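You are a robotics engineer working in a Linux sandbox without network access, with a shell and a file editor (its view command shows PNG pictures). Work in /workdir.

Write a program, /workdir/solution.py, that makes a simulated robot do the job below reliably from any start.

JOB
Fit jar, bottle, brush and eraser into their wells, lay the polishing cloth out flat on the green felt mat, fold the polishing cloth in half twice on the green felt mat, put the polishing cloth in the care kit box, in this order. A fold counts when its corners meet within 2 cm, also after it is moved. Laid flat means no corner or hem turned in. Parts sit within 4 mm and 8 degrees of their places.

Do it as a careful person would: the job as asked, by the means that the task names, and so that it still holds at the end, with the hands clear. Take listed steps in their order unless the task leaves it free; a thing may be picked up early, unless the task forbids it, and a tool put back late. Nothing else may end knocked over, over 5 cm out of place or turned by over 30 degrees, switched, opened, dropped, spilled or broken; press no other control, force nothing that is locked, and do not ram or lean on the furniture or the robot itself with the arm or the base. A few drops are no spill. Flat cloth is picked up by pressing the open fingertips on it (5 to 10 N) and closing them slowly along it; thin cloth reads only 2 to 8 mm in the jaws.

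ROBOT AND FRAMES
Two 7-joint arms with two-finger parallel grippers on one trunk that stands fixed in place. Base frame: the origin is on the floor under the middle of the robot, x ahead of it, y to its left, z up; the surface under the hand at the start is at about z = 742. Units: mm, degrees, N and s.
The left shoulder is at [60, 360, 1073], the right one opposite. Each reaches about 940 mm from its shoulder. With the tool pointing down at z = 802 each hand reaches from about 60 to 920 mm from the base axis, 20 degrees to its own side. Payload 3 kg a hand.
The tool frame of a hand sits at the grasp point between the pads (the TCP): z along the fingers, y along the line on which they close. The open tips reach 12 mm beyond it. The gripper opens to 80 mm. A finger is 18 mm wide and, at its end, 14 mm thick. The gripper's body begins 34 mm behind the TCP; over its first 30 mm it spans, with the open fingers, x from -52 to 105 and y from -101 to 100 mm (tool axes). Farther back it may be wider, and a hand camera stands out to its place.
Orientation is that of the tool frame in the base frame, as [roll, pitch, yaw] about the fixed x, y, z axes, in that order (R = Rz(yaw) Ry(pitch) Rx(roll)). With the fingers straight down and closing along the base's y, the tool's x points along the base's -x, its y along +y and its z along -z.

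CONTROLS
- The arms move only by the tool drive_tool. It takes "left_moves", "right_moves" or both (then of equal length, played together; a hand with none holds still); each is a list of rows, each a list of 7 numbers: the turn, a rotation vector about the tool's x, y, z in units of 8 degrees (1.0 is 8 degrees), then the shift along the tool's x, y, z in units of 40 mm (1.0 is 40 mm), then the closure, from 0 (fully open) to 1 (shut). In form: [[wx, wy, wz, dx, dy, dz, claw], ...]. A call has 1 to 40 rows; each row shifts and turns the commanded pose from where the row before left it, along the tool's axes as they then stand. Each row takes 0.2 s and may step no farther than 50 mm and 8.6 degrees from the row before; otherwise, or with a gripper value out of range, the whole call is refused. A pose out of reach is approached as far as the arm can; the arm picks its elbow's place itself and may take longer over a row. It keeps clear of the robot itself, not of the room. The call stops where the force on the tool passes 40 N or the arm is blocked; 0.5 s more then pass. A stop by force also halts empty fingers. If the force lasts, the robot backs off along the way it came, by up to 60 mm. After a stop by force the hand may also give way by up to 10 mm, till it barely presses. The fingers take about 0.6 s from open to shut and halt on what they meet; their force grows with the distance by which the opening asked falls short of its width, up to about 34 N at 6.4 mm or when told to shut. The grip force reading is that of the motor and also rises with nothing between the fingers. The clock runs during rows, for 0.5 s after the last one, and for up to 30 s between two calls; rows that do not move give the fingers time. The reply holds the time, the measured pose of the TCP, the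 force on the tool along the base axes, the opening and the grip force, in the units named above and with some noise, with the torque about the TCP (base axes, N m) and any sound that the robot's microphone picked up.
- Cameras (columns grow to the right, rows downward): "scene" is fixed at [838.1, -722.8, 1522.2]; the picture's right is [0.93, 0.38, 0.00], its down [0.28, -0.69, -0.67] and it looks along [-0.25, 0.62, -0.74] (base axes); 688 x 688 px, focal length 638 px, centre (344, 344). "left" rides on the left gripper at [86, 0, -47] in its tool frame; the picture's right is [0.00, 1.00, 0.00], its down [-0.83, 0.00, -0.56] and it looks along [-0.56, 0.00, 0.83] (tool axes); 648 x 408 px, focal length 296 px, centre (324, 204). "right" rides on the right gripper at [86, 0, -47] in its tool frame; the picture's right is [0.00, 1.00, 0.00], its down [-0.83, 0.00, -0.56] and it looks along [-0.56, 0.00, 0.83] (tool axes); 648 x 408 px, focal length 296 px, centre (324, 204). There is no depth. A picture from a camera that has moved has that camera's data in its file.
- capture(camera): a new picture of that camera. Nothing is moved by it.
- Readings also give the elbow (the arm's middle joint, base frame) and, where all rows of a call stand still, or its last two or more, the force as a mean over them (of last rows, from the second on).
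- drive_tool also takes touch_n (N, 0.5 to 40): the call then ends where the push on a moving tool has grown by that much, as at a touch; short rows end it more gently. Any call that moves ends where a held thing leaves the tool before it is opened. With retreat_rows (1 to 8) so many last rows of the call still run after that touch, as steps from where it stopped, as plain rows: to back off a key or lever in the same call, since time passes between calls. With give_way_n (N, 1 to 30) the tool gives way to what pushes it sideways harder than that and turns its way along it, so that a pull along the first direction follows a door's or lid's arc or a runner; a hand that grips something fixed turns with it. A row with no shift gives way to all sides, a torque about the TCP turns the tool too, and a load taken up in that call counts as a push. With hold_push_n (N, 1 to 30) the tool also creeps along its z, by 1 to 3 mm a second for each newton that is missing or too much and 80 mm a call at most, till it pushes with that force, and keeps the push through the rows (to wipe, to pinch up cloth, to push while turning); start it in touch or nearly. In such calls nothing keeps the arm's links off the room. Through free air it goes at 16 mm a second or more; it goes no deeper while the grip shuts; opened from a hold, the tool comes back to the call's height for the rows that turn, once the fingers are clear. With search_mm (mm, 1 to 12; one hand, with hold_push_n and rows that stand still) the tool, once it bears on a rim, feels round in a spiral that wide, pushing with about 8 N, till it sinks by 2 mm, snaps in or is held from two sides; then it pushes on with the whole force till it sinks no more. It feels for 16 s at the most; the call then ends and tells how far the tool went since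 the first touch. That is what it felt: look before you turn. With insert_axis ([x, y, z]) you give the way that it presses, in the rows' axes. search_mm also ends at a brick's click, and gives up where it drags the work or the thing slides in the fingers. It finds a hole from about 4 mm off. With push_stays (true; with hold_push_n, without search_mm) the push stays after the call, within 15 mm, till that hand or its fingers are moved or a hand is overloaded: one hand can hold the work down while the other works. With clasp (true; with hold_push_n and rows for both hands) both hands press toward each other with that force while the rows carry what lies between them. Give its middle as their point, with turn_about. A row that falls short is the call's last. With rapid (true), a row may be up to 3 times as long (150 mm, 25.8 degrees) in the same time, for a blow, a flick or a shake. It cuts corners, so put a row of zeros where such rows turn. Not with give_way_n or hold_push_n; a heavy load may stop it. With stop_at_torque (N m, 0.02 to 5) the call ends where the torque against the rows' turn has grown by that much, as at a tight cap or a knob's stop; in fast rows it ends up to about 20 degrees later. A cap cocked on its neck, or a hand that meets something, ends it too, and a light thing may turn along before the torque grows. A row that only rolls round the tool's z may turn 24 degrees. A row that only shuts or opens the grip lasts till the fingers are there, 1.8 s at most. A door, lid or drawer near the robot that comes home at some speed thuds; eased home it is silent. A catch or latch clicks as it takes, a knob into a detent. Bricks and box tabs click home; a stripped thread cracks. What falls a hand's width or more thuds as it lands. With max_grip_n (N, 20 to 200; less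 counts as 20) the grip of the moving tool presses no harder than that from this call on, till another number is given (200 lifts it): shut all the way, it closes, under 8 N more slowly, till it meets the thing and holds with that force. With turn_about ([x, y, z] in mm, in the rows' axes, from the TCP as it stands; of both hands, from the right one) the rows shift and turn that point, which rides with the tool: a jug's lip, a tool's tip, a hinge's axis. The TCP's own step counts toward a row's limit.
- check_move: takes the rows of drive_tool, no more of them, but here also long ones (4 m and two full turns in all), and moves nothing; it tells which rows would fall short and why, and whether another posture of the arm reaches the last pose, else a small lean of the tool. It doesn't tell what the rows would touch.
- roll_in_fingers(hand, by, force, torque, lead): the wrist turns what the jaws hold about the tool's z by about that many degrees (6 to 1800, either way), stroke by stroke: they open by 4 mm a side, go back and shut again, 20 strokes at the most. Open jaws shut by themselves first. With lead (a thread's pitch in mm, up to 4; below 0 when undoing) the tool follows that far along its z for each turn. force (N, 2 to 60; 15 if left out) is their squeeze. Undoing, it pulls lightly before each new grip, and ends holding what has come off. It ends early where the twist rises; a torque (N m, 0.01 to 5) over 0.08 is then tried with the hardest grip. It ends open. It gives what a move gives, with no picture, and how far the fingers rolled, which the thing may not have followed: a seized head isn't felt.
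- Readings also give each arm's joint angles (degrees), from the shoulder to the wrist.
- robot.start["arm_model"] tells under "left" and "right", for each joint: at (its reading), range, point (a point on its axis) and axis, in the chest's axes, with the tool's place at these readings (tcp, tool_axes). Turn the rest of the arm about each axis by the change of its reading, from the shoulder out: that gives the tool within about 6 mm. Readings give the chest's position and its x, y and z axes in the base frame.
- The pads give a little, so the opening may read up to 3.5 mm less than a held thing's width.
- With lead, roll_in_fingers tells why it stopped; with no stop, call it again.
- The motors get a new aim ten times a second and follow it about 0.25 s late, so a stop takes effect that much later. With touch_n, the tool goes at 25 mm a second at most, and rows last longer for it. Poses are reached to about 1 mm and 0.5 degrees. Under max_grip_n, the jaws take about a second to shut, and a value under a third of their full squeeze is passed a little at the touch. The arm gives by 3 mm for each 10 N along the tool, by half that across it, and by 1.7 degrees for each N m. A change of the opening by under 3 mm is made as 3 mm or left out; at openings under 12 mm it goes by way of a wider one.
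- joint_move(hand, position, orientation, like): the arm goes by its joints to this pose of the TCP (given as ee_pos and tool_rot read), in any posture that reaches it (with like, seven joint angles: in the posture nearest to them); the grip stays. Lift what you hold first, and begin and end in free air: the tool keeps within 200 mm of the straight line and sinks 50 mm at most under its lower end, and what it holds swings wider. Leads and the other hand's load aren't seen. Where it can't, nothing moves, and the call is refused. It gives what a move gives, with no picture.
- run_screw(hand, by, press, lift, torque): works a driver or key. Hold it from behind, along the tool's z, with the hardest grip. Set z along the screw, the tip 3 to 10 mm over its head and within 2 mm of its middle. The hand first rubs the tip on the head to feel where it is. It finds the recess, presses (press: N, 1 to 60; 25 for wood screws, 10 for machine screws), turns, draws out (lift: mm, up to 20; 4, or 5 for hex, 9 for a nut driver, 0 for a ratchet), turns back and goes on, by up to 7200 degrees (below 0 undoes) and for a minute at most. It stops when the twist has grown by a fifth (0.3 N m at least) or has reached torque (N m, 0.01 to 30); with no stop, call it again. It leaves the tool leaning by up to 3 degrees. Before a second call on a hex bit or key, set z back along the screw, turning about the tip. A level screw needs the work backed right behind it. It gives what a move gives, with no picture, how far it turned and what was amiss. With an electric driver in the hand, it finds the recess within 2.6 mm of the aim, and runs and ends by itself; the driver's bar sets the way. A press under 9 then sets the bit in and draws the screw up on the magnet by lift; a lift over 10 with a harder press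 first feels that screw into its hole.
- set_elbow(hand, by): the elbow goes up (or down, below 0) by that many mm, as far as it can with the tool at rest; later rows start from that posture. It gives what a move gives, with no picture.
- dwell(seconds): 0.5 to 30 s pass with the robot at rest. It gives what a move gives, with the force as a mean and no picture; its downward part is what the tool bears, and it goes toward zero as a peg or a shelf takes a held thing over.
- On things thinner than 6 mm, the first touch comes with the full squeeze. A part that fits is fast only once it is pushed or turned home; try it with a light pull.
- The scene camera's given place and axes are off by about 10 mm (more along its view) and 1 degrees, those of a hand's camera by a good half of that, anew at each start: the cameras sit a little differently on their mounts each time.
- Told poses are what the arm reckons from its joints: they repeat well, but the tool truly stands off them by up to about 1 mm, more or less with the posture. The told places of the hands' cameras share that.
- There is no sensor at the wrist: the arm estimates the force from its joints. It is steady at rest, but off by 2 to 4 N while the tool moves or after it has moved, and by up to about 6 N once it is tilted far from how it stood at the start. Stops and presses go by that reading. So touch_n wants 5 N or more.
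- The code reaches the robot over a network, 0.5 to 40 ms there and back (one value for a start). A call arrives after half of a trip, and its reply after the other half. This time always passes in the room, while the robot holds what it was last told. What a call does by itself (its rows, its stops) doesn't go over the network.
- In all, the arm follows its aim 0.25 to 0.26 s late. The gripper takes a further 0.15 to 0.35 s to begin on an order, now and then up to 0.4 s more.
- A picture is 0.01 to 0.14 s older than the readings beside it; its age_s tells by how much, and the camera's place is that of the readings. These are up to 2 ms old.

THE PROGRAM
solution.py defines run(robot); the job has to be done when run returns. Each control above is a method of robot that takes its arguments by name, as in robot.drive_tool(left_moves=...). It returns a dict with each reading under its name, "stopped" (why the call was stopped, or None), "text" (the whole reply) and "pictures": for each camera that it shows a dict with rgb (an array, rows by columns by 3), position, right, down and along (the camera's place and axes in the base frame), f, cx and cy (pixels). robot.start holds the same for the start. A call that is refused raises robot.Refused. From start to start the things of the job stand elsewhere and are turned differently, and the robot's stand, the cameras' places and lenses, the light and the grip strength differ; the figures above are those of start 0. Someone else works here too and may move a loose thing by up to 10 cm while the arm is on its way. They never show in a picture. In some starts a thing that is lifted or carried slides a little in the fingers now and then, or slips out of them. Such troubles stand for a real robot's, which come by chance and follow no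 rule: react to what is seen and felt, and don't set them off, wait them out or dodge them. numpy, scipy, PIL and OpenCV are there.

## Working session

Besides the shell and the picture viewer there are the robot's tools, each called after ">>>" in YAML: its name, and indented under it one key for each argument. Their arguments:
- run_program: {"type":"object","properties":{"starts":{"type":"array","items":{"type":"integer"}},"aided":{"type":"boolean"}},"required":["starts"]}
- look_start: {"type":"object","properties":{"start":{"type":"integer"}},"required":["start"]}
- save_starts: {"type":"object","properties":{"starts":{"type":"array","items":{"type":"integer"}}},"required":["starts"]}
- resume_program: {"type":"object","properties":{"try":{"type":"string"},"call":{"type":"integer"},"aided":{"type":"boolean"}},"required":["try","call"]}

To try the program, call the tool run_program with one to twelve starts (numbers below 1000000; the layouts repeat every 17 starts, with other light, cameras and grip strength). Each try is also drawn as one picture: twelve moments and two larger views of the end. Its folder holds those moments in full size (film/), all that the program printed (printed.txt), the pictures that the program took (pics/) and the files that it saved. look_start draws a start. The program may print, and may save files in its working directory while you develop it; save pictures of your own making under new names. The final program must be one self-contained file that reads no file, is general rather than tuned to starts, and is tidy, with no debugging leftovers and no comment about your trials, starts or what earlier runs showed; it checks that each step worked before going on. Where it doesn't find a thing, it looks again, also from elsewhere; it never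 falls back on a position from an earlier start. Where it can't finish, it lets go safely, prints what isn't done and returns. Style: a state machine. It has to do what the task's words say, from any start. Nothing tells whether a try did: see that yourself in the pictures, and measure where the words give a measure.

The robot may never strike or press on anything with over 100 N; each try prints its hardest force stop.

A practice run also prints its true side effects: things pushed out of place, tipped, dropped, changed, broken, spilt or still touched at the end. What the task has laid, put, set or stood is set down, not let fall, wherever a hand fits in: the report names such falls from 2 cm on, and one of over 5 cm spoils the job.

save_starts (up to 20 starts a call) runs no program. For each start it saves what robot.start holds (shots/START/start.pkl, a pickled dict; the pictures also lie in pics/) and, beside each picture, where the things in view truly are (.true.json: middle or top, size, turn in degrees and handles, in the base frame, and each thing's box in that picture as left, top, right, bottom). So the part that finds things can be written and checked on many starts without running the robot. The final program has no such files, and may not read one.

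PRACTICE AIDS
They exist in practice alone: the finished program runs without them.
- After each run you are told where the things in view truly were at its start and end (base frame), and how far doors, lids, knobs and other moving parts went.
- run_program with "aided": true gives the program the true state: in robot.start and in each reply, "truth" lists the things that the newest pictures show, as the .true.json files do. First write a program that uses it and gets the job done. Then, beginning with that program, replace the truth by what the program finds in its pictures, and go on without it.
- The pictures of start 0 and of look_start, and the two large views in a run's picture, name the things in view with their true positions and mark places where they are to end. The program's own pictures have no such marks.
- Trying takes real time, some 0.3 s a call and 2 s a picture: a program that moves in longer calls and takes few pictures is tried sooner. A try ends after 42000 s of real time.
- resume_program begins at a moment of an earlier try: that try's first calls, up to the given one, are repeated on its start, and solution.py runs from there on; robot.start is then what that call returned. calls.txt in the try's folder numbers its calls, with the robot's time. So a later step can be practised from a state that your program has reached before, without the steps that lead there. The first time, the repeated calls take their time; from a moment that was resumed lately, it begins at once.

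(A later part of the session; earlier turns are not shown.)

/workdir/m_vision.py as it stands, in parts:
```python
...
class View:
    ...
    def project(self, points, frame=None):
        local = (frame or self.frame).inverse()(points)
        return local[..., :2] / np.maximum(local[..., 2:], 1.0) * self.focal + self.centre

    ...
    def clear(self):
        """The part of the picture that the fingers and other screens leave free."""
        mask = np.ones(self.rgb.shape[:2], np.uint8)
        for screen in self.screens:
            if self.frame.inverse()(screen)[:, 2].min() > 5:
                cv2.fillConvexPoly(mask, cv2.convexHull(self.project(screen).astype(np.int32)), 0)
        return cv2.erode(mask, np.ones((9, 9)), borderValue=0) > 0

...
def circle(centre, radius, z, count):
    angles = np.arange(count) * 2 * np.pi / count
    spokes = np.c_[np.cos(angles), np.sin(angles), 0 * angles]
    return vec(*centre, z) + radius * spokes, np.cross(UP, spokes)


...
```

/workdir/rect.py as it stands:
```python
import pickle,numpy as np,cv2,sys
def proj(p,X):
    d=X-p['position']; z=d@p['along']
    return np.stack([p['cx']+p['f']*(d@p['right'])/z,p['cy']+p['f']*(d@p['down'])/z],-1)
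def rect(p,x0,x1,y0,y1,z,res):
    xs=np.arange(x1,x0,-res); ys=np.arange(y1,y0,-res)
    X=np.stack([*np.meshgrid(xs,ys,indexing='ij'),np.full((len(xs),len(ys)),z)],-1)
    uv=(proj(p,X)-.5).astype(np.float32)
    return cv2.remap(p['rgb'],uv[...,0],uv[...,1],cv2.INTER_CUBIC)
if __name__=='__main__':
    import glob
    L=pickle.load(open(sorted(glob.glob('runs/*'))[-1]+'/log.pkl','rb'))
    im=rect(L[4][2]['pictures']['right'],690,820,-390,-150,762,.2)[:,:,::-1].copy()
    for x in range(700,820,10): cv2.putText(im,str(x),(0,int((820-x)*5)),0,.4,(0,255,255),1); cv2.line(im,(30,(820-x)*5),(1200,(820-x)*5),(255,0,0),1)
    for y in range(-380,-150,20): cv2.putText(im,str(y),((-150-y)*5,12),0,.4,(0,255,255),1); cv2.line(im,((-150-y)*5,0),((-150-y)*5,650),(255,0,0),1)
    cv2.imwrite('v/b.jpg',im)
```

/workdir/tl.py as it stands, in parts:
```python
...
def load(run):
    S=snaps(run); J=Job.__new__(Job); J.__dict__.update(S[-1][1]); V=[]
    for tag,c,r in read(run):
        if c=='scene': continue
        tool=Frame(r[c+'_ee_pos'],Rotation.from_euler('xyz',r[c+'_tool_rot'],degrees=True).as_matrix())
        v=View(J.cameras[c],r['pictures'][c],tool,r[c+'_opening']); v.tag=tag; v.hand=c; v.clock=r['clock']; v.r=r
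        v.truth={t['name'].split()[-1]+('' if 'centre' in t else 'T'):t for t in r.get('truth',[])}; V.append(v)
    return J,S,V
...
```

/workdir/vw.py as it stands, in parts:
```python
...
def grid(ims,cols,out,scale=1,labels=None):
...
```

```bash
cd /workdir; cat dev.py tl.py pk.py; ls runs | tail -70 | tr '\n' ' '; df -h /workdir | tail -1
```

```text
import pickle,time
for _f in('head','motion','things','plan'): exec(open(f'/workdir/m_{_f}.py').read())
class Spy:
    def __init__(s,robot,quiet=False):
        s.r=robot; s.start=robot.start; s.Refused=robot.Refused; s.log=[]; s.n=0; s.truth=robot.start.get('truth'); s.last=robot.start; s.quiet=quiet; s.tag=''
        s.f=open('trace.txt','w')
        for c in robot.start.get('pictures',{}): s.log.append(('start',c,dict(robot.start)))
    def __getattr__(s,name):
        def f(**k):
            t=time.time(); r=getattr(s.r,name)(**k); s.n+=1
            if 'truth' in r: s.truth=r['truth']
            if 'clock' in r:
                s.last=r
                hs=[h for h in HANDS if h+'_moves' in k or k.get('hand')==h]
                line='#%d t=%.1f real %.0f n=%d %s %s'%(s.n,r['clock'],time.time()-t,len(k.get('left_moves') or k.get('right_moves') or []),{a:b for a,b in k.items() if 'moves' not in a} or '',r['stopped'] or '')
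                for h in hs: line+=' | %s %s %s F%s T%s o%.1f g%.0f'%(h[0],r[h+'_ee_pos'],r[h+'_tool_rot'],r[h+'_force'],r[h+'_torque'],r[h+'_opening'],r[h+'_grip_force'])
                extra=[l for l in r['text'].split('\n') if not l.startswith(('left','right','clock','chest','stopped')) or ' hand' in l[:12]]
                print(line,*extra,file=s.f,flush=True)
            if name=='capture':
                s.log.append((s.tag,k['camera'],{**s.last,**r})); print('#%d pic %d %s %s'%(s.n,len(s.log)-1,k['camera'],s.tag),file=s.f,flush=True)
            return r
        return f
    def snap(s,cam,tag=''):
        s.tag=tag; return s.capture(camera=cam)
    def thing(s,name):
        return next((t for t in s.truth if name in t['name'] and 'centre' in t),None)
    def cloth(s,tag='',cam='scene'):
        s.snap(cam,tag); t=s.thing('cloth')
        print(tag,'#%d'%s.n,t and (np.array(t['own_corners']).astype(int).tolist(),t['top_z'],t['lies_open'],{k:v for k,v in t.items() if k not in('name','centre','corners','top_z','own_corners','lies_open','box')}))
        return t and np.array(t['own_corners'])
    def save(s): pickle.dump(s.log,open('log.pkl','wb'))
def pinch(a,poses,gap=28,force=7,grip=200,low=760,high=820,still=3,rows=3):
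    if high: a.move({h:[at_height(p,high),at_height(p,790)] for h,p in poses.items()},gaps={h:gap for h in poses},step=45,rest=0)
    a.move({h:[at_height(p,low+abs(p[4])*.1)] for h,p in poses.items()},step=15,rest=0)
    g=[gap]*still+list(np.linspace(gap,0,rows+1)[1:])
    a.play({h:[a.aim[h]]*len(g) for h in poses},{h:g for h in poses},hold_push_n=force,max_grip_n=grip)
    print('pinch',{h:(a.opening(h),a.pose(h)[2].round(1).item()) for h in poses})
def over(a,r,tag,xy=(700,50)):
    a.move({'left':[vec(xy[0]-20,xy[1],1050,0,-22,0)]},gaps={'left':80}); return r.cloth(tag,'left')
def press(a,poses,gap=80,force=5,high=820):
    a.move({h:[at_height(p,high),at_height(p,780)] for h,p in poses.items()},gaps={h:gap for h in poses},rest=0)
    a.move({h:[at_height(p,759+abs(p[4])*.08)] for h,p in poses.items()},step=12,rest=0)
    a.play({h:[a.aim[h]]*3 for h in poses},hold_push_n=force)
def slide(a,poses,force=5,step=25):
    a.move({h:[at_height(p,a.aim[h][2])] for h,p in poses.items()},step=step,turn=5,rest=0,hold_push_n=force)
def lift(a,*hs,by=60): a.move({h:[raised(a.aim[h],by)] for h in hs},step=30,rest=0)
def sides(C): return [round(float(np.linalg.norm(C[i]-C[(i+1)%4])),1) for i in range(4)]
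def spread(C): return [round(float(np.linalg.norm(C[i]-C[j])),1) for i,j in((0,1),(1,2),(2,3),(3,0),(0,2),(1,3))]
def gather(a,h,P,shift,gap=44,force=10,rows=10,low=760,grip=200):
    """P: pose at touch; shift: xy travel of the TCP while closing"""
    a.go(h,at_height(P,800),gap=gap,rest=0)
    a.go(h,at_height(P,low),step=15,rest=0)
    a.play({h:[a.aim[h]]*4},hold_push_n=force)
    P=at_height(P,a.aim[h][2])
    a.play({h:list(np.linspace(P,P+vec(*shift,0,0,0,0),rows+1)[1:])},{h:np.linspace(gap,0,rows+1)[1:]},hold_push_n=force,max_grip_n=grip)
    a.set_gap({h:0}); print('gather',a.opening(h),a.pose(h).round(1))
def sync(a,*hs):
    for h in hs: a.aim[h]=a.pose(h)
def gather2(a,poses,gap=80,force=12,rows=12,low=761,grip=200):
    a.move({h:[at_height(p,low+abs(p[4])*.08)] for h,p in poses.items()},step=15,rest=0,gaps={h:gap for h in poses})
    a.play({h:[a.aim[h]]*4 for h in poses},hold_push_n=force)
    for _ in range(4):
        g=max(a.opening(h) for h in poses); n=max(1,round(rows*g/gap))
        if not a.play({h:[a.aim[h]]*(n+1) for h in poses},{h:[*np.linspace(min(a.opening(h),80),0,n+1)[1:],0] for h in poses},hold_push_n=force,max_grip_n=grip): break
    print('gather',{h:(a.opening(h),a.pose(h).round(1).tolist()) for h in poses})
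def gather2(a,poses,gap=80,force=12,rows=8,low=761,end=16):
    a.move({h:[at_height(p,low+abs(p[4])*.08)] for h,p in poses.items()},step=15,rest=0,gaps={h:gap for h in poses})
    a.play({h:[a.aim[h]]*4 for h in poses},hold_push_n=force)
    for _ in range(4):
        g=max(a.opening(h) for h in poses); n=round(rows*(g-end)/(gap-end))
        if n<1 or not a.play({h:[a.aim[h]]*n for h in poses},{h:np.linspace(min(a.opening(h),80),end,n+1)[1:] for h in poses},hold_push_n=force): break
    for _ in range(3):
        a.play({h:[a.aim[h]]*2 for h in poses},{h:0 for h in poses},hold_push_n=force)
        if min(a.reading[h+'_grip_force'] for h in poses)>28: break
    print('gather',{h:(a.opening(h),a.reading[h+'_grip_force'],a.pose(h).round(1).tolist()) for h in poses})
def gather3(a,r,poses,gap=80,force=16,stages=((60,3),(40,3),(16,3)),low=761):
    a.move({h:[at_height(p,low+abs(p[4])*.08)] for h,p in poses.items()},step=15,rest=1,gaps={h:gap for h in poses})
    a.play({h:[a.aim[h]]*5 for h in poses},hold_push_n=force)
    for g,n in stages:
        a.set_gap({h:g for h in poses},rows=n)
        if r: r.cloth(str(g))
    a.set_gap({h:0 for h in poses})
    print('gather',{h:(a.opening(h),a.reading[h+'_grip_force'],a.pose(h).round(1).tolist()) for h in poses})
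def scoop(a,r,edges,inward,gap=56,outside=8,force=8,tilt=(2.2,5),rows=6,end=14,low=761,bias={'left':-.3,'right':.2}):
    """edges: pose at the edge for each hand; inward: xy unit vector into the cloth"""
    def pose(h,g,z):
        e=edges[h]; side=np.sign(heading(e[3]+90)@inward); t=np.interp(g,[end,gap],tilt[::-1])
        return vec(*(e[:2]+inward*(gap-outside-g/2)),z,e[3],e[4],side*t+bias[h]*abs(heading(e[3])[1]))
    a.move({h:[pose(h,gap,790)] for h in edges},gaps={h:gap for h in edges},step=25)
    a.move({h:[pose(h,gap,low+abs(edges[h][4])*.08)] for h in edges},step=15)
    a.play({h:[a.aim[h]]*4 for h in edges},hold_push_n=force)
    if r: [r.snap(h,'pressed') for h in edges]
    for _ in range(4):
        g=max(a.opening(h) for h in edges); n=round(rows*(g-end)/(gap-end))
        G=np.linspace(g,end,n+1)[1:]
        if n<1 or not a.play({h:[pose(h,x,a.aim[h][2]) for x in G] for h in edges},{h:G for h in edges},hold_push_n=force): break
    if r: [r.cloth('nearly',h) for h in edges]
    a.play({h:[a.aim[h]]*2 for h in edges},{h:0 for h in edges},hold_push_n=force)
    print('scoop',{h:(a.opening(h),a.reading[h+'_grip_force'],a.pose(h).round(1).tolist()) for h in edges})
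def scoop(a,r,edges,inward,inside=44,outside=10,force=7,tilt=3,rows=5,end=16,low=761,bias={'left':-.3,'right':.2}):
    gap=inside+outside
    def pose(h,z):
        e=edges[h]; side=np.sign(heading(e[3]+90)@inward)
        return vec(*(e[:2]+inward*(inside-gap/2)),z,e[3],e[4],side*tilt+bias[h]*abs(heading(e[3])[1]))
    a.move({h:[pose(h,790)] for h in edges},gaps={h:gap for h in edges},step=25)
    a.move({h:[pose(h,low+abs(edges[h][4])*.08)] for h in edges},step=15)
    a.play({h:[a.aim[h]]*4 for h in edges},hold_push_n=force)
    if r: [r.snap(h,'pressed') for h in edges]
    if rows: a.set_gap({h:end for h in edges},rows=rows)
    if r: [r.cloth('nearly',h) for h in edges]
    a.set_gap({h:0 for h in edges})
    print('scoop',{h:(a.opening(h),a.reading[h+'_grip_force'],a.pose(h).round(1).tolist()) for h in edges})
def scoop(a,r,edges,inward,inside=30,outside=10,force=4,tilt=3,low=761,ease=0):
    gap=inside+outside
    def pose(h,z):
        e=edges[h]; side=np.sign(heading(e[3]+90)@inward)
        return vec(*(e[:2]+inward*(inside-gap/2)),z,e[3],e[4],side*tilt)
    a.move({h:[pose(h,790)] for h in edges},gaps={h:gap for h in edges},step=25)
    a.move({h:[pose(h,low+abs(edges[h][4])*.08)] for h in edges},step=15)
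    a.play({h:[a.aim[h]]*5 for h in edges},hold_push_n=force)
    a.move({h:[raised(a.aim[h],.3*force+ease)] for h in edges})
    if r: [r.snap(h,'pressed') for h in edges]
    a.set_gap({h:0 for h in edges})
    if max(a.opening(h) for h in edges)>9: a.set_gap({h:0 for h in edges})
    print('scoop',{h:(a.opening(h),a.reading[h+'_grip_force'],a.pose(h).round(1).tolist()) for h in edges})
def bear(a,poses,force,ref=758.5):
    """position-controlled press; returns the commanded poses"""
    a.move({h:[at_height(p,ref+3)] for h,p in poses.items()},step=15,rest=1)
    a.move({h:[at_height(p,ref-.25*force)] for h,p in poses.items()},step=3,rest=1)
    Q={h:at_height(p,a.pose(h)[2]-.3*force) for h,p in poses.items()}
    a.move({h:[Q[h]] for h in Q},rest=1)
    return Q
def gather4(a,r,Q,stages=((60,4),(40,4),(16,5)),shut=True):
    for g,n in stages:
        for _ in range(4):
            g0=max(a.opening(h) for h in Q)
            if g0<g+3: break
            m=max(1,round((g0-g)/5))
            if not a.play({h:[Q[h]]*m for h in Q},{h:np.linspace(min(a.opening(h),80),g,m+1)[1:] for h in Q}): break
            for h in Q: a.gap[h]=a.opening(h)
            a.move({h:[Q[h]] for h in Q},rest=1)
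        if r: r.cloth(str(g),'left')
    if shut: a.play({h:[Q[h]] for h in Q},{h:0 for h in Q})
    print('gather',{h:(a.opening(h),a.reading[h+'_grip_force'],a.pose(h).round(1).tolist()) for h in Q})
def bear(a,poses,force,ref=758.5,gap=None):
    a.move({h:[at_height(p,ref+3)] for h,p in poses.items()},step=15,rest=1,gaps=gap and {h:gap for h in poses})
    Q={h:at_height(p,ref-.55*force) for h,p in poses.items()}
    a.move({h:[Q[h]] for h in Q},step=3,rest=1)
    return Q
def gather5(a,r,Q,gaps=(72,64,56,48,40,32,24,16,0),looks=(56,40,24,16)):
    for g in gaps:
        if a.play({h:[Q[h]] for h in Q},{h:g for h in Q}):
            a.move({h:[Q[h]] for h in Q},rest=1)
        if r and g in looks: r.cloth(str(g),'left')
    print('gather',{h:(a.opening(h),a.reading[h+'_grip_force'],a.pose(h).round(1).tolist()) for h in Q})
def close_in(a,Q,g,rate=5,shift=None):
    """closes to g under pressure; Q: commanded poses; shift: xy travel over the stroke"""
    g1=max(a.opening(h) for h in Q); shift=shift or {}
    at=lambda h,x: Q[h]+vec(*(shift.get(h,vec(0,0))*(g1-x)/(g1-g)),0,0,0,0)
    for _ in range(6):
        g0=max(a.opening(h) for h in Q)
        if g0<g+3: break
        m=max(1,round((g0-g)/rate)); G=np.linspace(g0,g,m+1)[1:]
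        if not a.play({h:[at(h,x) for x in G] for h in Q},{h:G for h in Q}): break
        for h in Q: a.gap[h]=a.opening(h)
        a.move({h:[at(h,a.gap[h])] for h in Q},rest=1)
    for h in Q: Q[h]=a.aim[h].copy()
def shut_pressed(a,Q,grip=20,gap=0):
    for _ in range(3):
        if not a.play({h:[Q[h]] for h in Q},{h:gap for h in Q},max_grip_n=grip): break
        for h in Q: a.gap[h]=a.opening(h)
        a.move({h:[Q[h]] for h in Q},rest=1)
    for h in Q: a.gap[h]=gap
    print('shut',[(a.opening(h),a.reading[h+'_grip_force']) for h in Q])
import pickle,time,sys,glob,os
from pk import read
from vw import grid
exec('\n\n'.join(open(f'/workdir/m_{n}.py').read() for n in('head','motion','things','plan','vision','fabric','job','cloth','main') if os.path.exists(f'/workdir/m_{n}.py')))
exec(open('/workdir/devjob.py').read().split('def note')[0])
def note(*a): print('   >',*a)
def snaps(run):
    d=sorted(glob.glob('/workdir/runs/'+run+'*'))[-1] if run[0]!='/' else run
    return [unpick(open(f,'rb'),None) for f in sorted(glob.glob(d+'/snap_*'),key=lambda f:int(f.split('snap_')[1].split('_')[1]))]
def load(run):
    S=snaps(run); J=Job.__new__(Job); J.__dict__.update(S[-1][1]); V=[]
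    for tag,c,r in read(run):
        if c=='scene': continue
        tool=Frame(r[c+'_ee_pos'],Rotation.from_euler('xyz',r[c+'_tool_rot'],degrees=True).as_matrix())
        v=View(J.cameras[c],r['pictures'][c],tool,r[c+'_opening']); v.tag=tag; v.hand=c; v.clock=r['clock']; v.r=r
        v.truth={t['name'].split()[-1]+('' if 'centre' in t else 'T'):t for t in r.get('truth',[])}; V.append(v)
    return J,S,V
def draw(v,models,scale=1):
    im=np.clip(v.colours*200,0,255).astype(np.uint8)[:,:,::-1].copy(); im[~v.clear]//=2
    im=cv2.resize(im,None,fx=scale,fy=scale,interpolation=cv2.INTER_CUBIC)
    for m in models:
        for u in (v.project(m.place(m.outline(v,m.place)[0]))+.5)*scale-.5:
            if abs(u).max()<5000: cv2.circle(im,tuple(u.round().astype(int)),1,(0,0,255),-1)
    return im
import pickle,cv2,sys,glob,numpy as np
from vw import grid,crop
def read(d):
    d=sorted(glob.glob('/workdir/runs/'+('*' if d=='-' else d+'*')))[-1] if not d.startswith('/') else d
    L=[]; f=open(d+'/log.pks','rb')
    while True:
        try: t,c,r=pickle.load(f)
        except EOFError: return L
        r['pictures'][c]['rgb']=cv2.imdecode(r['pictures'][c]['rgb'],-1); L.append((t,c,r))
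if __name__=='__main__':
    L=read(sys.argv[1]); cols=int(sys.argv[2]); sc=float(sys.argv[3]); sel=sys.argv[4:]
    idx=[]
    for s in sel:
        if ':' in s: idx+=list(range(len(L)))[slice(*[int(x) if x else None for x in s.split(':')])]
        elif s.lstrip('-').isdigit(): idx.append(int(s)%len(L))
        else: idx+=[i for i,l in enumerate(L) if s in l[:2]]
    idx=idx or range(len(L))
    grid([crop(L[i][2]['pictures'][L[i][1]])[:,:,::-1] for i in idx],cols,'v/a.jpg',sc,[f'{i} {L[i][0]}' for i in idx])
011_start10 012_start10 013_start10 014_start10 015_start10 016_start10 017_start10 018_start10 019_start10 020_start10 021_start10 022_start10 023_start10 024_start10 025_start10 026_start10 027_start10 028_start10 029_start10 030_start10 031_start10 032_start10 033_start10 034_start10 035_start10 036_start10 037_start10 038_start10 039_start10 040_start10 041_start10 042_start10 043_start10 044_start10 045_start10 046_start10 047_start10 048_start10 049_start10 050_start10 051_start10 052_start1 052_start14 052_start3 052_start9 053_start2 054_start0 054_start13 054_start14 054_start3 054_start8 054_start9 056_start18 056_start19 056_start21 056_start22 056_start23 056_start24 056_start27 056_start28 056_start29 056_start32 056_start8 056_start9 057_start11 057_start12 057_start16 057_start2 057_start5 057_start7 /dev/vda        252G  3.7G   78G   5% /
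```

```bash
cd /workdir; ls runs/050_start10 runs/013_start10 runs/014_start10 | head -60; cat vw.py; for r in 007 008 009 010 011 012 013 014 015 016 022 044 045 050; do echo "== $r"; head -c 900 runs/${r}_start10/printed.txt; done
```

```text
runs/013_start10:
calls.txt
film
film.png
log.pkl
pics
printed.txt
solution.py
trace.txt

runs/014_start10:
calls.txt
film
film.png
log.pkl
pics
printed.txt
solution.py
trace.txt

runs/050_start10:
calls.txt
film
film.png
log.pkl
pics
printed.txt
solution.py
trace.txt
import pickle,numpy as np,cv2,sys,glob
from rect import rect
def grid(ims,cols,out,scale=1,labels=None):
    h=max(i.shape[0] for i in ims); w=max(i.shape[1] for i in ims); T=[]
    for k,i in enumerate(ims):
        c=np.zeros((h,w,3),np.uint8); c[:i.shape[0],:i.shape[1]]=i
        if scale!=1: c=cv2.resize(c,None,fx=scale,fy=scale,interpolation=cv2.INTER_AREA if scale<1 else cv2.INTER_CUBIC)
        if labels: cv2.putText(c,str(labels[k]),(5,14),0,.45,(0,255,255),1)
        T.append(c)
    while len(T)%cols: T.append(T[0]*0)
    cv2.imwrite(out,np.vstack([np.hstack(T[i:i+cols]) for i in range(0,len(T),cols)]))
def crop(p):
    from rect import proj
    if p['rgb'].shape[0]<600: return p['rgb']
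    u=proj(p,np.array([[670,20,800.]]))[0]; x=int(np.clip(u[0]-270,0,688-540)); y=int(np.clip(u[1]-170,0,688-340))
    return cv2.resize(p['rgb'][y:y+340,x:x+540],(648,408),interpolation=cv2.INTER_CUBIC)
if __name__=='__main__':
    d=sys.argv[1]
    if d=='-': d=sorted(glob.glob('runs/*'))[-1]
    L=pickle.load(open(d+'/log.pkl','rb'))
    cols=int(sys.argv[2]); sc=float(sys.argv[3]); sel=sys.argv[4:]
    L=[(i,l) for i,l in enumerate(L) if (not sel and l[0]!='start') or l[1] in sel or str(i) in sel]
    grid([crop(l[2]['pictures'][l[1]])[:,:,::-1] for i,l in L],cols,'v/a.jpg',sc,[f'{i} {l[0]}' for i,l in L])
== 007
0 #1 ([[623, 332, 744], [550, 220, 743], [834, 187, 743], [899, 280, 749]], 774.0, 0.39, {})
pinch {'left': (3.6, np.float64(757.8))}
pinched #7 ([[630, 320, 747], [575, 212, 743], [824, 179, 743], [885, 276, 754]], 780.0, 0.33, {})
drag100 #10 ([[635, 223, 744], [576, 141, 743], [825, 169, 743], [854, 235, 755]], 780.0, 0.31, {})
drag200 #13 ([[607, 119, 743], [556, 34, 743], [800, 81, 743], [824, 148, 755]], 781.0, 0.3, {})
drag330 #16 ([[578, -17, 743], [536, -104, 743], [771, -34, 743], [789, 34, 755]], 781.0, 0.31, {})
released #21 ([[569, -13, 743], [534, -107, 743], [773, -32, 743], [795, 35, 755]], 778.0, 0.34, {})
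released #22 ([[569, -13, 743], [534, -107, 743], [773, -32, 743], [795, 35, 755]], 778.0, 0.34, {})
== 008
0 #1 ([[623, 332, 744], [550, 220, 743], [834, 187, 743], [899, 280, 749]], 774.0, 0.39, {})
pinch {'left': (0.0, 756.2)}
up1 #9 ([[623, 336, 743], [550, 220, 743], [834, 187, 743], [899, 280, 749]], 773.0, 0.39, {})
up2 #12 ([[623, 336, 743], [550, 220, 743], [834, 187, 743], [899, 280, 749]], 773.0, 0.39, {})
up3 #15 ([[623, 336, 743], [550, 220, 743], [834, 187, 743], [899, 280, 749]], 773.0, 0.39, {})
== 009
0 #1 ([[623, 332, 744], [550, 220, 743], [834, 187, 743], [899, 280, 749]], 774.0, 0.39, {})
t #4 ([[623, 332, 744], [550, 220, 743], [834, 187, 743], [899, 280, 749]], 774.0, 0.39, {})
pinch {'left': (3.0, 756.3)}
up1 #13 ([[602, 392, 823], [550, 220, 743], [836, 191, 743], [827, 414, 744]], 857.0, 0.6, {})
up2 #16 ([[592, 425, 873], [545, 300, 743], [830, 191, 743], [763, 463, 741]], 906.0, 0.55, {})
== 010
0 #1 ([[623, 332, 744], [550, 220, 743], [834, 187, 743], [899, 280, 749]], 774.0, 0.39, {})
pinch {'left': (3.2, 755.9)}
up1 #9 ([[550, 357, 876], [550, 221, 743], [836, 193, 743], [760, 396, 743]], 882.0, 0.48, {})
up2 #12 ([[514, 380, 937], [535, 250, 743], [821, 236, 757], [630, 408, 744]], 943.0, 0.41, {})
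up3 #15 ([[525, 441, 877], [535, 250, 743], [820, 240, 756], [629, 408, 744]], 882.0, 0.42, {})
[559.82682721 273.14365249   0.          42.99044619  12.
   0.        ] 15.142283327331825
pinch {'right': (0.0, 757.9)}
both #22 ([[525, 440, 877], [527, 261, 743], [810, 230, 756], [629, 408, 744]], 883.0, 0.41, {})
== 011
0 #1 ([[623, 332, 744], [550, 220, 743], [834, 187, 743], [899, 280, 749]], 774.0, 0.39, {})
pinch {'left': (0.0, 756.8)}
== 012
0 #1 ([[623, 332, 744], [550, 220, 743], [834, 187, 743], [899, 280, 749]], 774.0, 0.39, {})
pressed #7 ([[623, 332, 744], [550, 220, 743], [834, 187, 743], [899, 280, 750]], 775.0, 0.39, {})
slid #10 ([[620, 332, 744], [555, 205, 743], [836, 187, 743], [889, 283, 750]], 780.0, 0.43, {})
slid #13 ([[620, 338, 744], [554, 154, 743], [835, 184, 743], [879, 258, 749]], 775.0, 0.53, {})
slid #16 ([[532, 133, 744], [548, -67, 743], [797, 55, 743], [824, 131, 748]], 776.0, 0.59, {})
free #19 ([[532, 133, 744], [547, -67, 743], [797, 55, 743], [825, 132, 748]], 776.0, 0.59, {})
== 013
0 #1 ([[532, 133, 744], [547, -67, 743], [797, 55, 743], [825, 132, 748]], 776.0, 0.59, {})
slid #8 ([[535, 208, 744], [543, -58, 743], [797, 54, 743], [828, 217, 743]], 769.0, 0.75, {})
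slid #11 ([[535, 293, 744], [529, 32, 743], [803, 62, 743], [828, 296, 745]], 783.0, 0.85, {})
slid #14 ([[535, 374, 744], [526, 75, 743], [815, 74, 743], [828, 378, 746]], 759.0, 0.97, {})
free #18 ([[535, 374, 744], [526, 75, 743], [815, 74, 743], [828, 378, 746]], 759.0, 0.97, {})
== 014
0 #1 ([[535, 374, 744], [526, 75, 743], [815, 74, 743], [828, 378, 746]], 759.0, 0.97, {})
centred #9 ([[533, 153, 744], [525, -147, 743], [816, -147, 743], [826, 158, 745]], 758.0, 0.97, {})
[300.1, 291.0, 305.2, 293.0]
12.539804956699754
flat #17 ([[546, 153, 744], [532, -142, 743], [838, -147, 743], [845, 159, 745]], 748.0, 1.0, {})
[295.3, 306.0, 306.1, 299.1]
pinch {'left': (2.2, 756.0), 'right': (2.4, 755.8)}
pinched #22 ([[568, 157, 744], [555, -146, 743], [818, -150, 743], [823, 159, 744]], 762.0, 0.88, {})
hang #25 ([[736, 150, 753], [751, -143, 752], [753, -141, 750], [752, 150, 752]], 903.0, 0.11, {})
half #28 ([[730, 153, 743], [722, -149, 745], [728, -146, 746], [750, 144, 743]], 834.0, 0.34, {})
down #30 ([[690, 158, 743], [688, -147, 745], [691, -142, 746], [690, 164, 745]], 768.0, 0.49, {})
fold1 #35 ([[690, 158, 743], [688, -147, 745], [692, -142, 746], [692, 164, 745]],== 015
0 #1 ([[690, 158, 743], [688, -147, 745], [692, -142, 746], [692, 164, 745]], 763.0, 0.51, {})
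pinch {'right': (2.0, 756.3)}
pinched #7 ([[689, 154, 743], [687, -140, 747], [695, -121, 744], [689, 150, 745]], 768.0, 0.46, {})
hang #10 ([[689, 156, 743], [603, -115, 750], [676, 32, 753], [694, 54, 747]], 903.0, 0.25, {})
half #13 ([[670, 159, 743], [600, -114, 754], [676, 38, 747], [690, 65, 743]], 833.0, 0.3, {})
down #15 ([[615, 102, 743], [593, -122, 743], [662, 0, 743], [681, 11, 743]], 795.0, 0.29, {})
fold2 #20 ([[615, 105, 743], [593, -121, 743], [664, 4, 743], [690, 11, 743]], 786.0, 0.31, {})
== 016
0 #1 ([[690, 158, 743], [688, -147, 745], [692, -142, 746], [692, 164, 745]], 763.0, 0.51, {})
60 #6 ([[691, 151, 743], [690, -136, 745], [693, -131, 746], [693, 157, 745]], 766.0, 0.49, {})
40 #8 ([[693, 141, 743], [690, -125, 745], [694, -121, 745], [695, 146, 745]], 776.0, 0.44, {})
20 #10 ([[693, 138, 743], [691, -117, 745], [694, -113, 745], [692, 138, 745]], 778.0, 0.43, {})
0 #12 ([[690, 143, 743], [690, -109, 745], [694, -104, 745], [687, 133, 745]], 780.0, 0.41, {})
3.2
up #15 ([[693, 118, 743], [693, -62, 744], [696, -58, 745], [699, 89, 743]], 851.0, 0.3, {})
up #18 ([[681, 41, 743], [687, -4, 769], [688, -10, 774], [692, 23, 766]], 921.0, 0.12, {})
== 022
0 #1 ([[690, 158, 743], [688, -147, 745], [692, -142, 746], [692, 164, 745]], 763.0, 0.51, {})
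45 #6 ([[600, 161, 743], [807, -60, 745], [806, -55, 746], [597, 166, 745]], 763.0, 0.53, {})
turned #10 ([[533, 75, 743], [837, 62, 745], [832, 66, 746], [527, 77, 745]], 763.0, 0.51, {})
over #14 ([[533, 75, 743], [837, 62, 745], [832, 66, 746], [527, 77, 745]], 763.0, 0.51, {})
gather {'left': (4.4, [681.8, 42.2, 759.1, -92.2, 20.1, 0.5]), 'right': (7.6, [678.5, -50.8, 758.3, 87.7, 20.2, -0.2])}
pinched #18 ([[575, 83, 743], [808, 60, 746], [798, 62, 746], [576, 82, 745]], 781.0, 0.4, {})
hang #23 ([[790, 74, 795], [792, 4, 760], [802, 37, 787], [777, 63, 785]], 937.0, 0.11, {})
touch #27 ([[716, 78, 743], [770, 5, 745], [748, 40, 743], [711, 69, 743]], 887.0, 0.13, {})
half #29 ([[713, 74, 744], [762, 12, 747], [735, 51, 743], [698, 73, 743]], 822.0, 0.23, {})
down #31 ([[695, 79, 745], [73== 044
0 #1 ([[533, 75, 743], [837, 62, 745], [832, 66, 746], [527, 77, 745]], 763.0, 0.51, {})
s1 #8 ([[544, 73, 743], [827, 64, 745], [825, 64, 746], [541, 73, 745]], 762.0, 0.48, {})
18 #13 ([[550, 73, 743], [817, 64, 745], [816, 67, 746], [550, 73, 745]], 765.0, 0.44, {})
shut [(4.2, 22.4), (3.0, 22.3)]
pinched #15 ([[551, 72, 743], [812, 63, 744], [812, 65, 746], [552, 70, 746]], 764.0, 0.42, {})
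hang #19 ([[755, 75, 766], [762, 66, 761], [772, 62, 763], [732, 71, 762]], 913.0, 0.07, {})
4.2 2.8
down #22 ([[682, 83, 745], [694, 74, 748], [697, 72, 749], [677, 82, 743]], 772.0, 0.25, {})
fold2 #27 ([[683, 83, 745], [696, 74, 748], [697, 72, 749], [678, 82, 743]], 761.0, 0.27, {})
[16.1, 2.4, 22.3, 5.5, 18.2, 20.3]
== 045
down #2 ([[689, 82, 745], [700, 74, 748], [699, 74, 750], [682, 81, 743]], 789.0, 0.26, {})
open #5 ([[690, 81, 745], [701, 73, 748], [699, 74, 749], [683, 80, 743]], 777.0, 0.25, {})
out #7 ([[690, 81, 745], [701, 73, 748], [698, 74, 749], [683, 80, 743]], 761.0, 0.27, {})
fold2 #10 ([[690, 81, 745], [701, 73, 748], [698, 74, 749], [683, 80, 743]], 761.0, 0.27, {})
[13.9, 3.3, 17.2, 7.3, 11.4, 19.9]
== 050
turned #7 ([[538, 31, 745], [547, 42, 748], [545, 37, 749], [539, 24, 743]], 761.0, 0.26, {})
[14.5, 5.5, 15.5, 7.3, 10.0, 20.3]
shut #15 ([[540, 25, 745], [549, 32, 749], [546, 23, 749], [540, 19, 743]], 765.0, 0.26, {})
4.0 [12.1, 9.5, 9.4, 6.3, 7.5, 16.9]
wall #17 ([[538, -133, 745], [546, -126, 749], [544, -136, 749], [538, -140, 743]], 825.0, 0.23, {})
[11.4, 10.2, 9.4, 7.3, 7.8, 17.2]
wall2 #20 ([[531, -226, 749], [539, -221, 760], [537, -230, 756], [532, -228, 747]], 820.0, 0.21, {})
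[14.5, 10.0, 10.5, 3.0, 10.0, 16.3]
in #23 ([[536, -252, 749], [544, -246, 753], [542, -257, 753], [537, -255, 747]], 786.0, 0.26, {})
[10.8, 11.2, 8.1, 3.7, 8.8, 12.9]
end #28 ([[536, -252, 749], [544, -246, 753], [542, -257, 753], [537, -255, 747]], 762.0, 0.28, {})
[10.8, 11.2, 8.1, 3.7, 8.8, 12.9]
```

```bash
cd /workdir; cat shots/10/*scene*.true.json 2>/dev/null | head -120; ls shots; ls shots/10 shots/10/pics
```

```text
0
1
10
11
12
13
14
15
16
17
18
19
2
20
21
22
23
24
25
26
27
28
29
3
30
31
32
33
34
35
36
4
5
6
7
8
9
shots/10:
pics
start.pkl

shots/10/pics:
000_left.json
000_left.png
000_left.true.json
000_right.json
000_right.png
000_right.true.json
000_scene.json
000_scene.png
000_scene.true.json
```

```bash
cd /workdir; for r in 012 013 014 022 044 045 050; do echo "== $r"; cat runs/${r}_start10/solution.py; done; python3 -c "
import json
for t in json.load(open('shots/10/pics/000_scene.true.json')):
    print(t)
" | cut -c1-400
```

```text
== 012
exec(open('/workdir/dev.py').read())
def run(robot):
    r=Spy(robot); a=Arms(r)
    try:
        C=r.cloth('0')[:,:2]
        h='left'
        e=unit(C[2]-C[1]); n=vec(-e[1],e[0]); yaw=bearing(e)
        P=vec(*(C[1]+e*135-n*2),0,yaw-90,0,0)
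        a.go(h,at_height(P,850),gap=80); r.snap(h,'before')
        a.go(h,at_height(P,790),rest=0); a.go(h,at_height(P,761),step=15,rest=0)
        a.play({h:[a.aim[h]]*3},hold_push_n=5); r.cloth('pressed'); r.snap(h)
        for k in range(2):
            a.go(h,a.aim[h]+vec(0,-50,0,0,0,0),step=15,rest=0,hold_push_n=5); r.cloth('slid'); r.snap(h)
        a.go(h,a.aim[h]+vec(0,-200,0,0,0,0),step=25,rest=0,hold_push_n=5); r.cloth('slid'); r.snap(h)
        a.go(h,raised(a.aim[h],60),vec(660,-50,950,0,-15,0)); C=r.cloth('free',h)[:,:2]; r.snap('scene')
    finally: r.save()
== 013
exec(open('/workdir/dev.py').read())
def run(robot):
    r=Spy(robot); a=Arms(r)
    try:
        C=r.cloth('0')[:,:2]
        h='left'
        e=unit(C[3]-C[0]); n=vec(-e[1],e[0]); yaw=bearing(e)
        P=vec(*(C[0]+e*165-n*14),0,yaw-90,0,0)
        a.go('right',vec(600,-150,1000,45,-15,0))
        press(a,{h:P}); r.snap(h,'pressed')
        for k in range(3):
            slide(a,{h:a.aim[h]+vec(0,80,0,0,0,0)}); r.cloth('slid');r.snap('right')
        lift(a,h); a.go(h,vec(660,200,1020,0,-20,0)); C=r.cloth('free',h)[:,:2]; r.snap('scene')
    finally: r.save()
== 014
exec(open('/workdir/dev.py').read())
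def sides(C): return [round(float(np.linalg.norm(C[i]-C[(i+1)%4])),1) for i in range(4)]
def run(robot):
    r=Spy(robot); a=Arms(r)
    try:
        C=r.cloth('0')[:,:2]
        h='right'
        e=unit(C[2]-C[1]); n=vec(-e[1],e[0]); yaw=bearing(e)
        P=vec(*((C[1]+C[2])/2+n*20),0,yaw+90,0,0)
        a.go('left',vec(600,330,1000,-45,-15,0))
        press(a,{h:P}); slide(a,{h:vec(P[0],-130,0,90,0,0)}); lift(a,h); a.go(h,vec(560,-300,1000,30,-15,0)); C=r.cloth('centred')[:,:2]; print(sides(C))
        h='left'
        e=unit(C[3]-C[2]); n=vec(e[1],-e[0]); yaw=bearing(n)
        P=vec(*((C[2]+C[3])/2-n*20),0,yaw,18,0); print(reach_margin(h,at_height(P,757)))
        a.go(h,at_height(P,900))
        press(a,{h:P}); slide(a,{h:P+vec(*n*25,0,0,0,0)}); lift(a,h); a.go(h,vec(660,100,1020,0,-20,0)); C=r.cloth('flat',h)[:,:2]; print(sides(C))
        L=(C[0]+C[3])/2; R=(C[1]+C[2])/2; u=unit(L-R); d=vec(-u[1],u[0]); yaw=bearing(u)-90
        PL=vec(*(L-u*35),0,yaw-90,0,0); PR=vec(*(R+u*35),0,yaw+90,0,0)
        a.move({'left':[at_height(PL,900)],'right':[at_height(PR,900)]},rest=0)
        pinch(a,{'left':PL,'right':PR},gap=44,rows=1,still=3); r.cloth('pinched'); r.snap('left')
        if min(a.opening(h) for h in HANDS)<.5: return
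        def both(*pts,**k): a.move({'left':[vec(*(PL[:2]+d*s),z,*PL[3:]) for s,z in pts],'right':[vec(*(PR[:2]+d*s),z,*PR[3:]) for s,z in pts]},**k)
        both((0,830),(-50,900),step=25,rest=2); r.cloth('hang'); r.snap('left')
        both((-20,880),(40,830),step=20,rest=0); r.cloth('half')
        both((100,785),(130,763),step=20,rest=0); r.cloth('down'); r.snap('left')
        a.set_gap({h:20 for h in HANDS}); lift(a,*HANDS,by=50)
        a.move({'left':[vec(600,100,1000,0,-20,0)],'right':[vec(560,-300,1000,30,-15,0)]},gaps={'left':80,'right':80}); r.cloth('fold1','left'); r.snap('scene')
    finally: r.save()
== 022
exec(open('/workdir/dev.py').read())
def run(robot):
    r=Spy(robot); a=Arms(r)
    try:
        C=r.cloth('0')[:,:2]
        L=(C[0]+C[3])/2; R=(C[1]+C[2])/2; u=unit(L-R); d=vec(-u[1],u[0]); yaw=bearing(u)-90
        h='right'
        P=vec(*((L+R)/2+d*70),0,yaw,0,0)
        press(a,{h:P}); 
        slide(a,{h:vec(650,5,0,45,0,0)}); r.cloth('45')
        slide(a,{h:vec(680,0,0,90,0,0)}); lift(a,h); sync(a,h)
        a.go(h,vec(680,-130,880,90,20,0)); C=r.cloth('turned')[:,:2]; r.snap(h)
        L=(C[0]+C[3])/2; R=(C[1]+C[2])/2; u=unit(L-R); d=vec(-u[1],u[0]); yaw=bearing(u)-90
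        M=(L+R)/2
        P={'left':vec(*(M+d*22),0,yaw-180,20,0),'right':vec(*(M+d*127),0,yaw,20,0)}
        a.move({'left':[vec(*(M-d*40),860,yaw-180,20,0)],'right':[vec(*(M+d*170),860,yaw,20,0)]},gaps={'left':80,'right':80})
        a.move({h:[at_height(P[h],800)] for h in HANDS},step=20); r.cloth('over')
        if max(np.linalg.norm(a.pose(h)[:2]-P[h][:2]) for h in HANDS)>5: return
        gather2(a,P,force=16); r.cloth('pinched'); r.snap('left'); r.snap('right')
        P={h:vec(*a.pose(h)[:3],*P[h][3:]) for h in HANDS}
        def both(*pts,**k): a.move({h:[vec(*(P[h][:2]+u*s),z,*P[h][3:]) for s,z in pts] for h in HANDS},**k)
        both((0,800),step=20); sync(a,*HANDS)
        both((0,860),(-30,915),(-90,915),step=25,rest=2); r.cloth('hang'); r.snap('left'); r.snap('right')
        both((-80,890),(-30,865),step=15,rest=0); r.cloth('touch')
        both((10,840),(55,800),step=15,rest=0); r.cloth('half')
        both((80,778),(95,768),step=15,rest=0); r.cloth('down'); r.snap('left')
        a.set_gap({h:40 for h in HANDS},rows=3); both((115,820),step=20)
        a.move({'left':[vec(500,400,950,-45,0,0)],'right':[vec(580,-80,900,80,10,0)]},gaps={'left':80,'right':80})
        a.go('right',vec(600,0,950,0,-20,0),gap=80); print(spread(r.cloth('fold2','right'))); r.snap('scene')
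    finally: r.save()
== 044
exec(open('/workdir/dev.py').read())
import os
def run(robot):
    r=Spy(robot); a=Arms(r); force=20
    try:
        C=r.cloth('0')[:,:2]
        L=(C[0]+C[3])/2; R=(C[1]+C[2])/2; u=unit(L-R); d=vec(-u[1],u[0]); yaw=bearing(u)-90
        M=(L+R)/2+u*0.5
        P={'left':vec(*(M+d*12),0,yaw-180,20,-.6*force/16),'right':vec(*(M+d*138),0,yaw,20,.4*force/16)}
        a.move({h:[at_height(P[h],785)] for h in P},gaps={h:54 for h in P}); r.snap('right')
        Q=bear(a,P,force,gap=54); r.snap('right'); close_in(a,Q,34); r.cloth('s1','right')
        close_in(a,Q,18); r.cloth('18','right')
        shut_pressed(a,Q)
        r.cloth('pinched','left'); r.snap('right')
        def both(*pts,**k): a.move({h:[vec(*(P[h][:2]+u*s),z,*P[h][3:5],0) for s,z in pts] for h in HANDS},**k)
        both((0,800),step=20)
        both((0,860),(-30,900),(-75,908),step=25,rest=2); r.cloth('hang','left'); r.snap('right'); print(a.opening('left'),a.opening('right'))
        both((-65,892),(-15,867),(15,844),(60,805),(95,780),(120,766),step=15,rest=0); r.cloth('down','left')
        a.set_gap({h:30 for h in HANDS},rows=1); both((135,810),step=20)
        a.move({'left':[vec(500,400,950,-45,0,0)],'right':[vec(580,-80,900,80,10,0)]},gaps={'left':80,'right':80})
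        a.go('right',vec(600,0,950,0,-20,0),gap=80); print(spread(r.cloth('fold2','right'))); r.snap('scene')
    finally: r.save()
== 045
exec(open('/workdir/dev.py').read())
import os
def run(robot):
    r=Spy(robot); a=Arms(r)
    try:
        u=heading(177.7)
        P={h:a.pose(h)+vec(*(75*u),0,0,0,0) for h in HANDS}
        for h in HANDS: a.gap[h]=0
        sg={'left':1,'right':-1}
        def both(*pts,**k): a.move({h:[vec(*(P[h][:2]+u*s),z,P[h][3],20,t*sg[h]) for s,z,t in pts] for h in HANDS},**k)
        both((-65,892,0),(-15,867,8),(15,844,15),(60,808,25),(95,790,30),(120,784,30),step=15,rest=0); r.cloth('down','left'); r.snap('right')
        a.set_gap({h:24 for h in HANDS},rows=1); r.cloth('open','left'); both((150,815,30),step=15); r.cloth('out','left')
        a.move({'left':[vec(500,400,950,-45,0,0)],'right':[vec(580,-80,900,80,10,0)]},gaps={'left':80,'right':80})
        a.go('right',vec(600,0,950,0,-20,0),gap=80); print(spread(r.cloth('fold2','right'))); r.snap('scene')
    finally: r.save()
== 050
exec(open('/workdir/dev.py').read())
import os
def run(robot):
    r=Spy(robot); a=Arms(r)
    n=int(os.path.basename(os.getcwd())[:3])
    try:
      if n==50:
        P=vec(628,5,0,-2.3,0,0)
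        press(a,{'right':P},force=6); slide(a,{'right':vec(616,-30,0,90,0,0)},force=6); lift(a,'right'); sync(a,'right')
        a.go('right',vec(616,-30,950,0,-20,0)); C=r.cloth('turned','right'); print(spread(C)); r.snap('scene')
        u=heading(270); K=vec(616,-113)
        def at(s,z,t=0): return vec(*(K+u*s),z,0,0,t)
        a.go('right',at(-12,850),at(-12,790),gap=34); r.snap('right')
        a.go('right',at(-12,762),step=8)
        G=np.linspace(34,14,5)[1:]
        a.play({'right':[at(3-g/2,762) for g in G]},{'right':G})
        a.play({'right':[at(-1,762)]},{'right':0},max_grip_n=20); a.set_gap({'right':0}); print(a.opening('right'),spread(r.cloth('shut','right')))
        a.go('right',at(0,790),at(20,825,10),at(140,825,25),step=15); print(spread(r.cloth('wall','right'))); r.snap('scene')
        a.go('right',at(220,820,25),step=15); print(spread(r.cloth('wall2','right'))); r.snap('scene')
        a.go('right',at(265,800,25),at(280,786,25),step=15); print(spread(r.cloth('in','right'))); r.snap('scene')
        a.set_gap({'right':20}); a.go('right',at(295,820,25),step=15)
      else:
        a.gap['right']=0
        def at(x,y,z,t=0): return vec(x,y,z,90,0,t)
        a.go('right',at(620,10,900),at(660,10,930),at(690,-320,940),step=25,rest=2); print(spread(r.cloth('hang','right'))); r.snap('scene')
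        a.go('right',at(690,-320,900),at(640,-320,868,-8),at(610,-320,845,-15),at(570,-320,808,-25),at(540,-320,786,-25),step=15); print(spread(r.cloth('down','right'))); r.snap('scene')
        a.set_gap({'right':20}); a.go('right',at(520,-320,820,-25),step=15)
      a.go('right',vec(600,-320,950,0,-20,0),gap=80); print(spread(r.cloth('end','right'))); r.snap('scene')
    finally: r.save()
time_s
things
```

View /workdir/runs/014_start10/film.png

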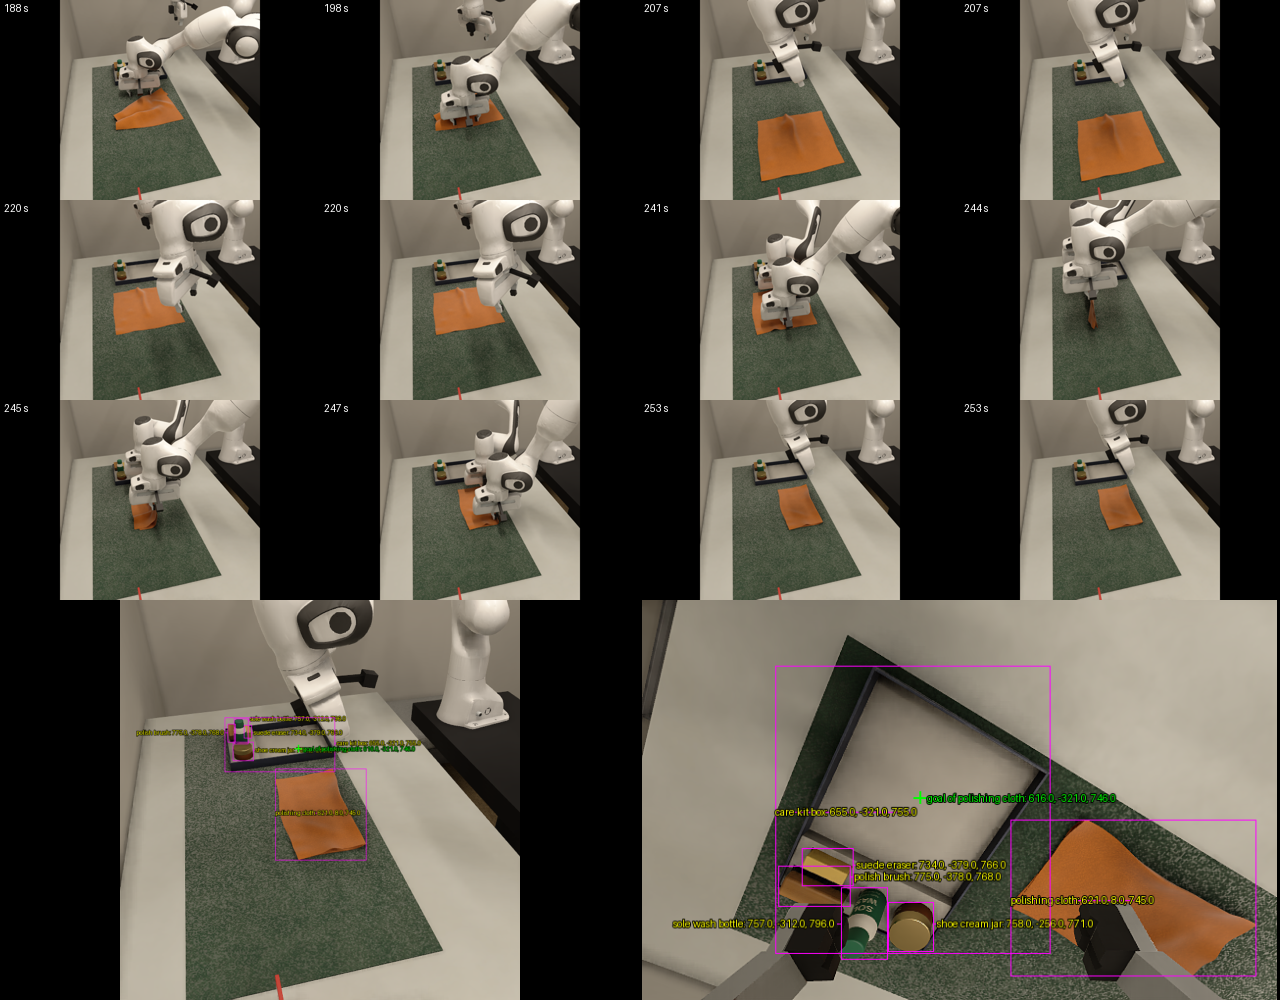

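```bash
cd /workdir; cat > t9.py <<'E'
from tl import *
ims=[];lab=[]
for run in sys.argv[1:]:
    J,S,V=load(run)
    c=[v for v in V if 'cloth' in v.truth][0].truth['cloth']
    C=np.array(c['own_corners']); m=C.mean(0)
    xs=m[0]+220-np.arange(440); ys=m[1]+160-np.arange(320)
    P=np.stack([*np.meshgrid(xs,ys,indexing='ij'),np.full((440,320),743.)],-1)
    for k in (2,4,6,8):
        v=V[k]; px=v.project(P).astype(np.float32)
        im=cv2.remap(np.clip(v.colours*200,0,255).astype(np.uint8)[:,:,::-1]*v.clear[...,None],px,None,cv2.INTER_LINEAR)
        for i,p in enumerate(C): cv2.circle(im,(int(ys[0]-p[1]),int(xs[0]-p[0])),3,(255,0,0),1)
        ims.append(im); lab.append(f'{run} {k} {v.hand}')
    print(run,C.astype(int).tolist(),J.mat and J.mat.origin.round())
grid(ims,4,'v/a.jpg',1,lab)
E
python3 t9.py 056_start18 056_start19 056_start21
```

```text
056_start18 [[635, 385, 744], [553, 282, 743], [834, 224, 743], [907, 314, 749]] [710.  35. 742.]
056_start19 [[586, 324, 744], [517, 210, 743], [804, 189, 743], [865, 286, 746]] [710. -65. 742.]
056_start21 [[593, 294, 744], [530, 177, 743], [818, 170, 743], [873, 269, 750]] [710. -64. 742.]
```

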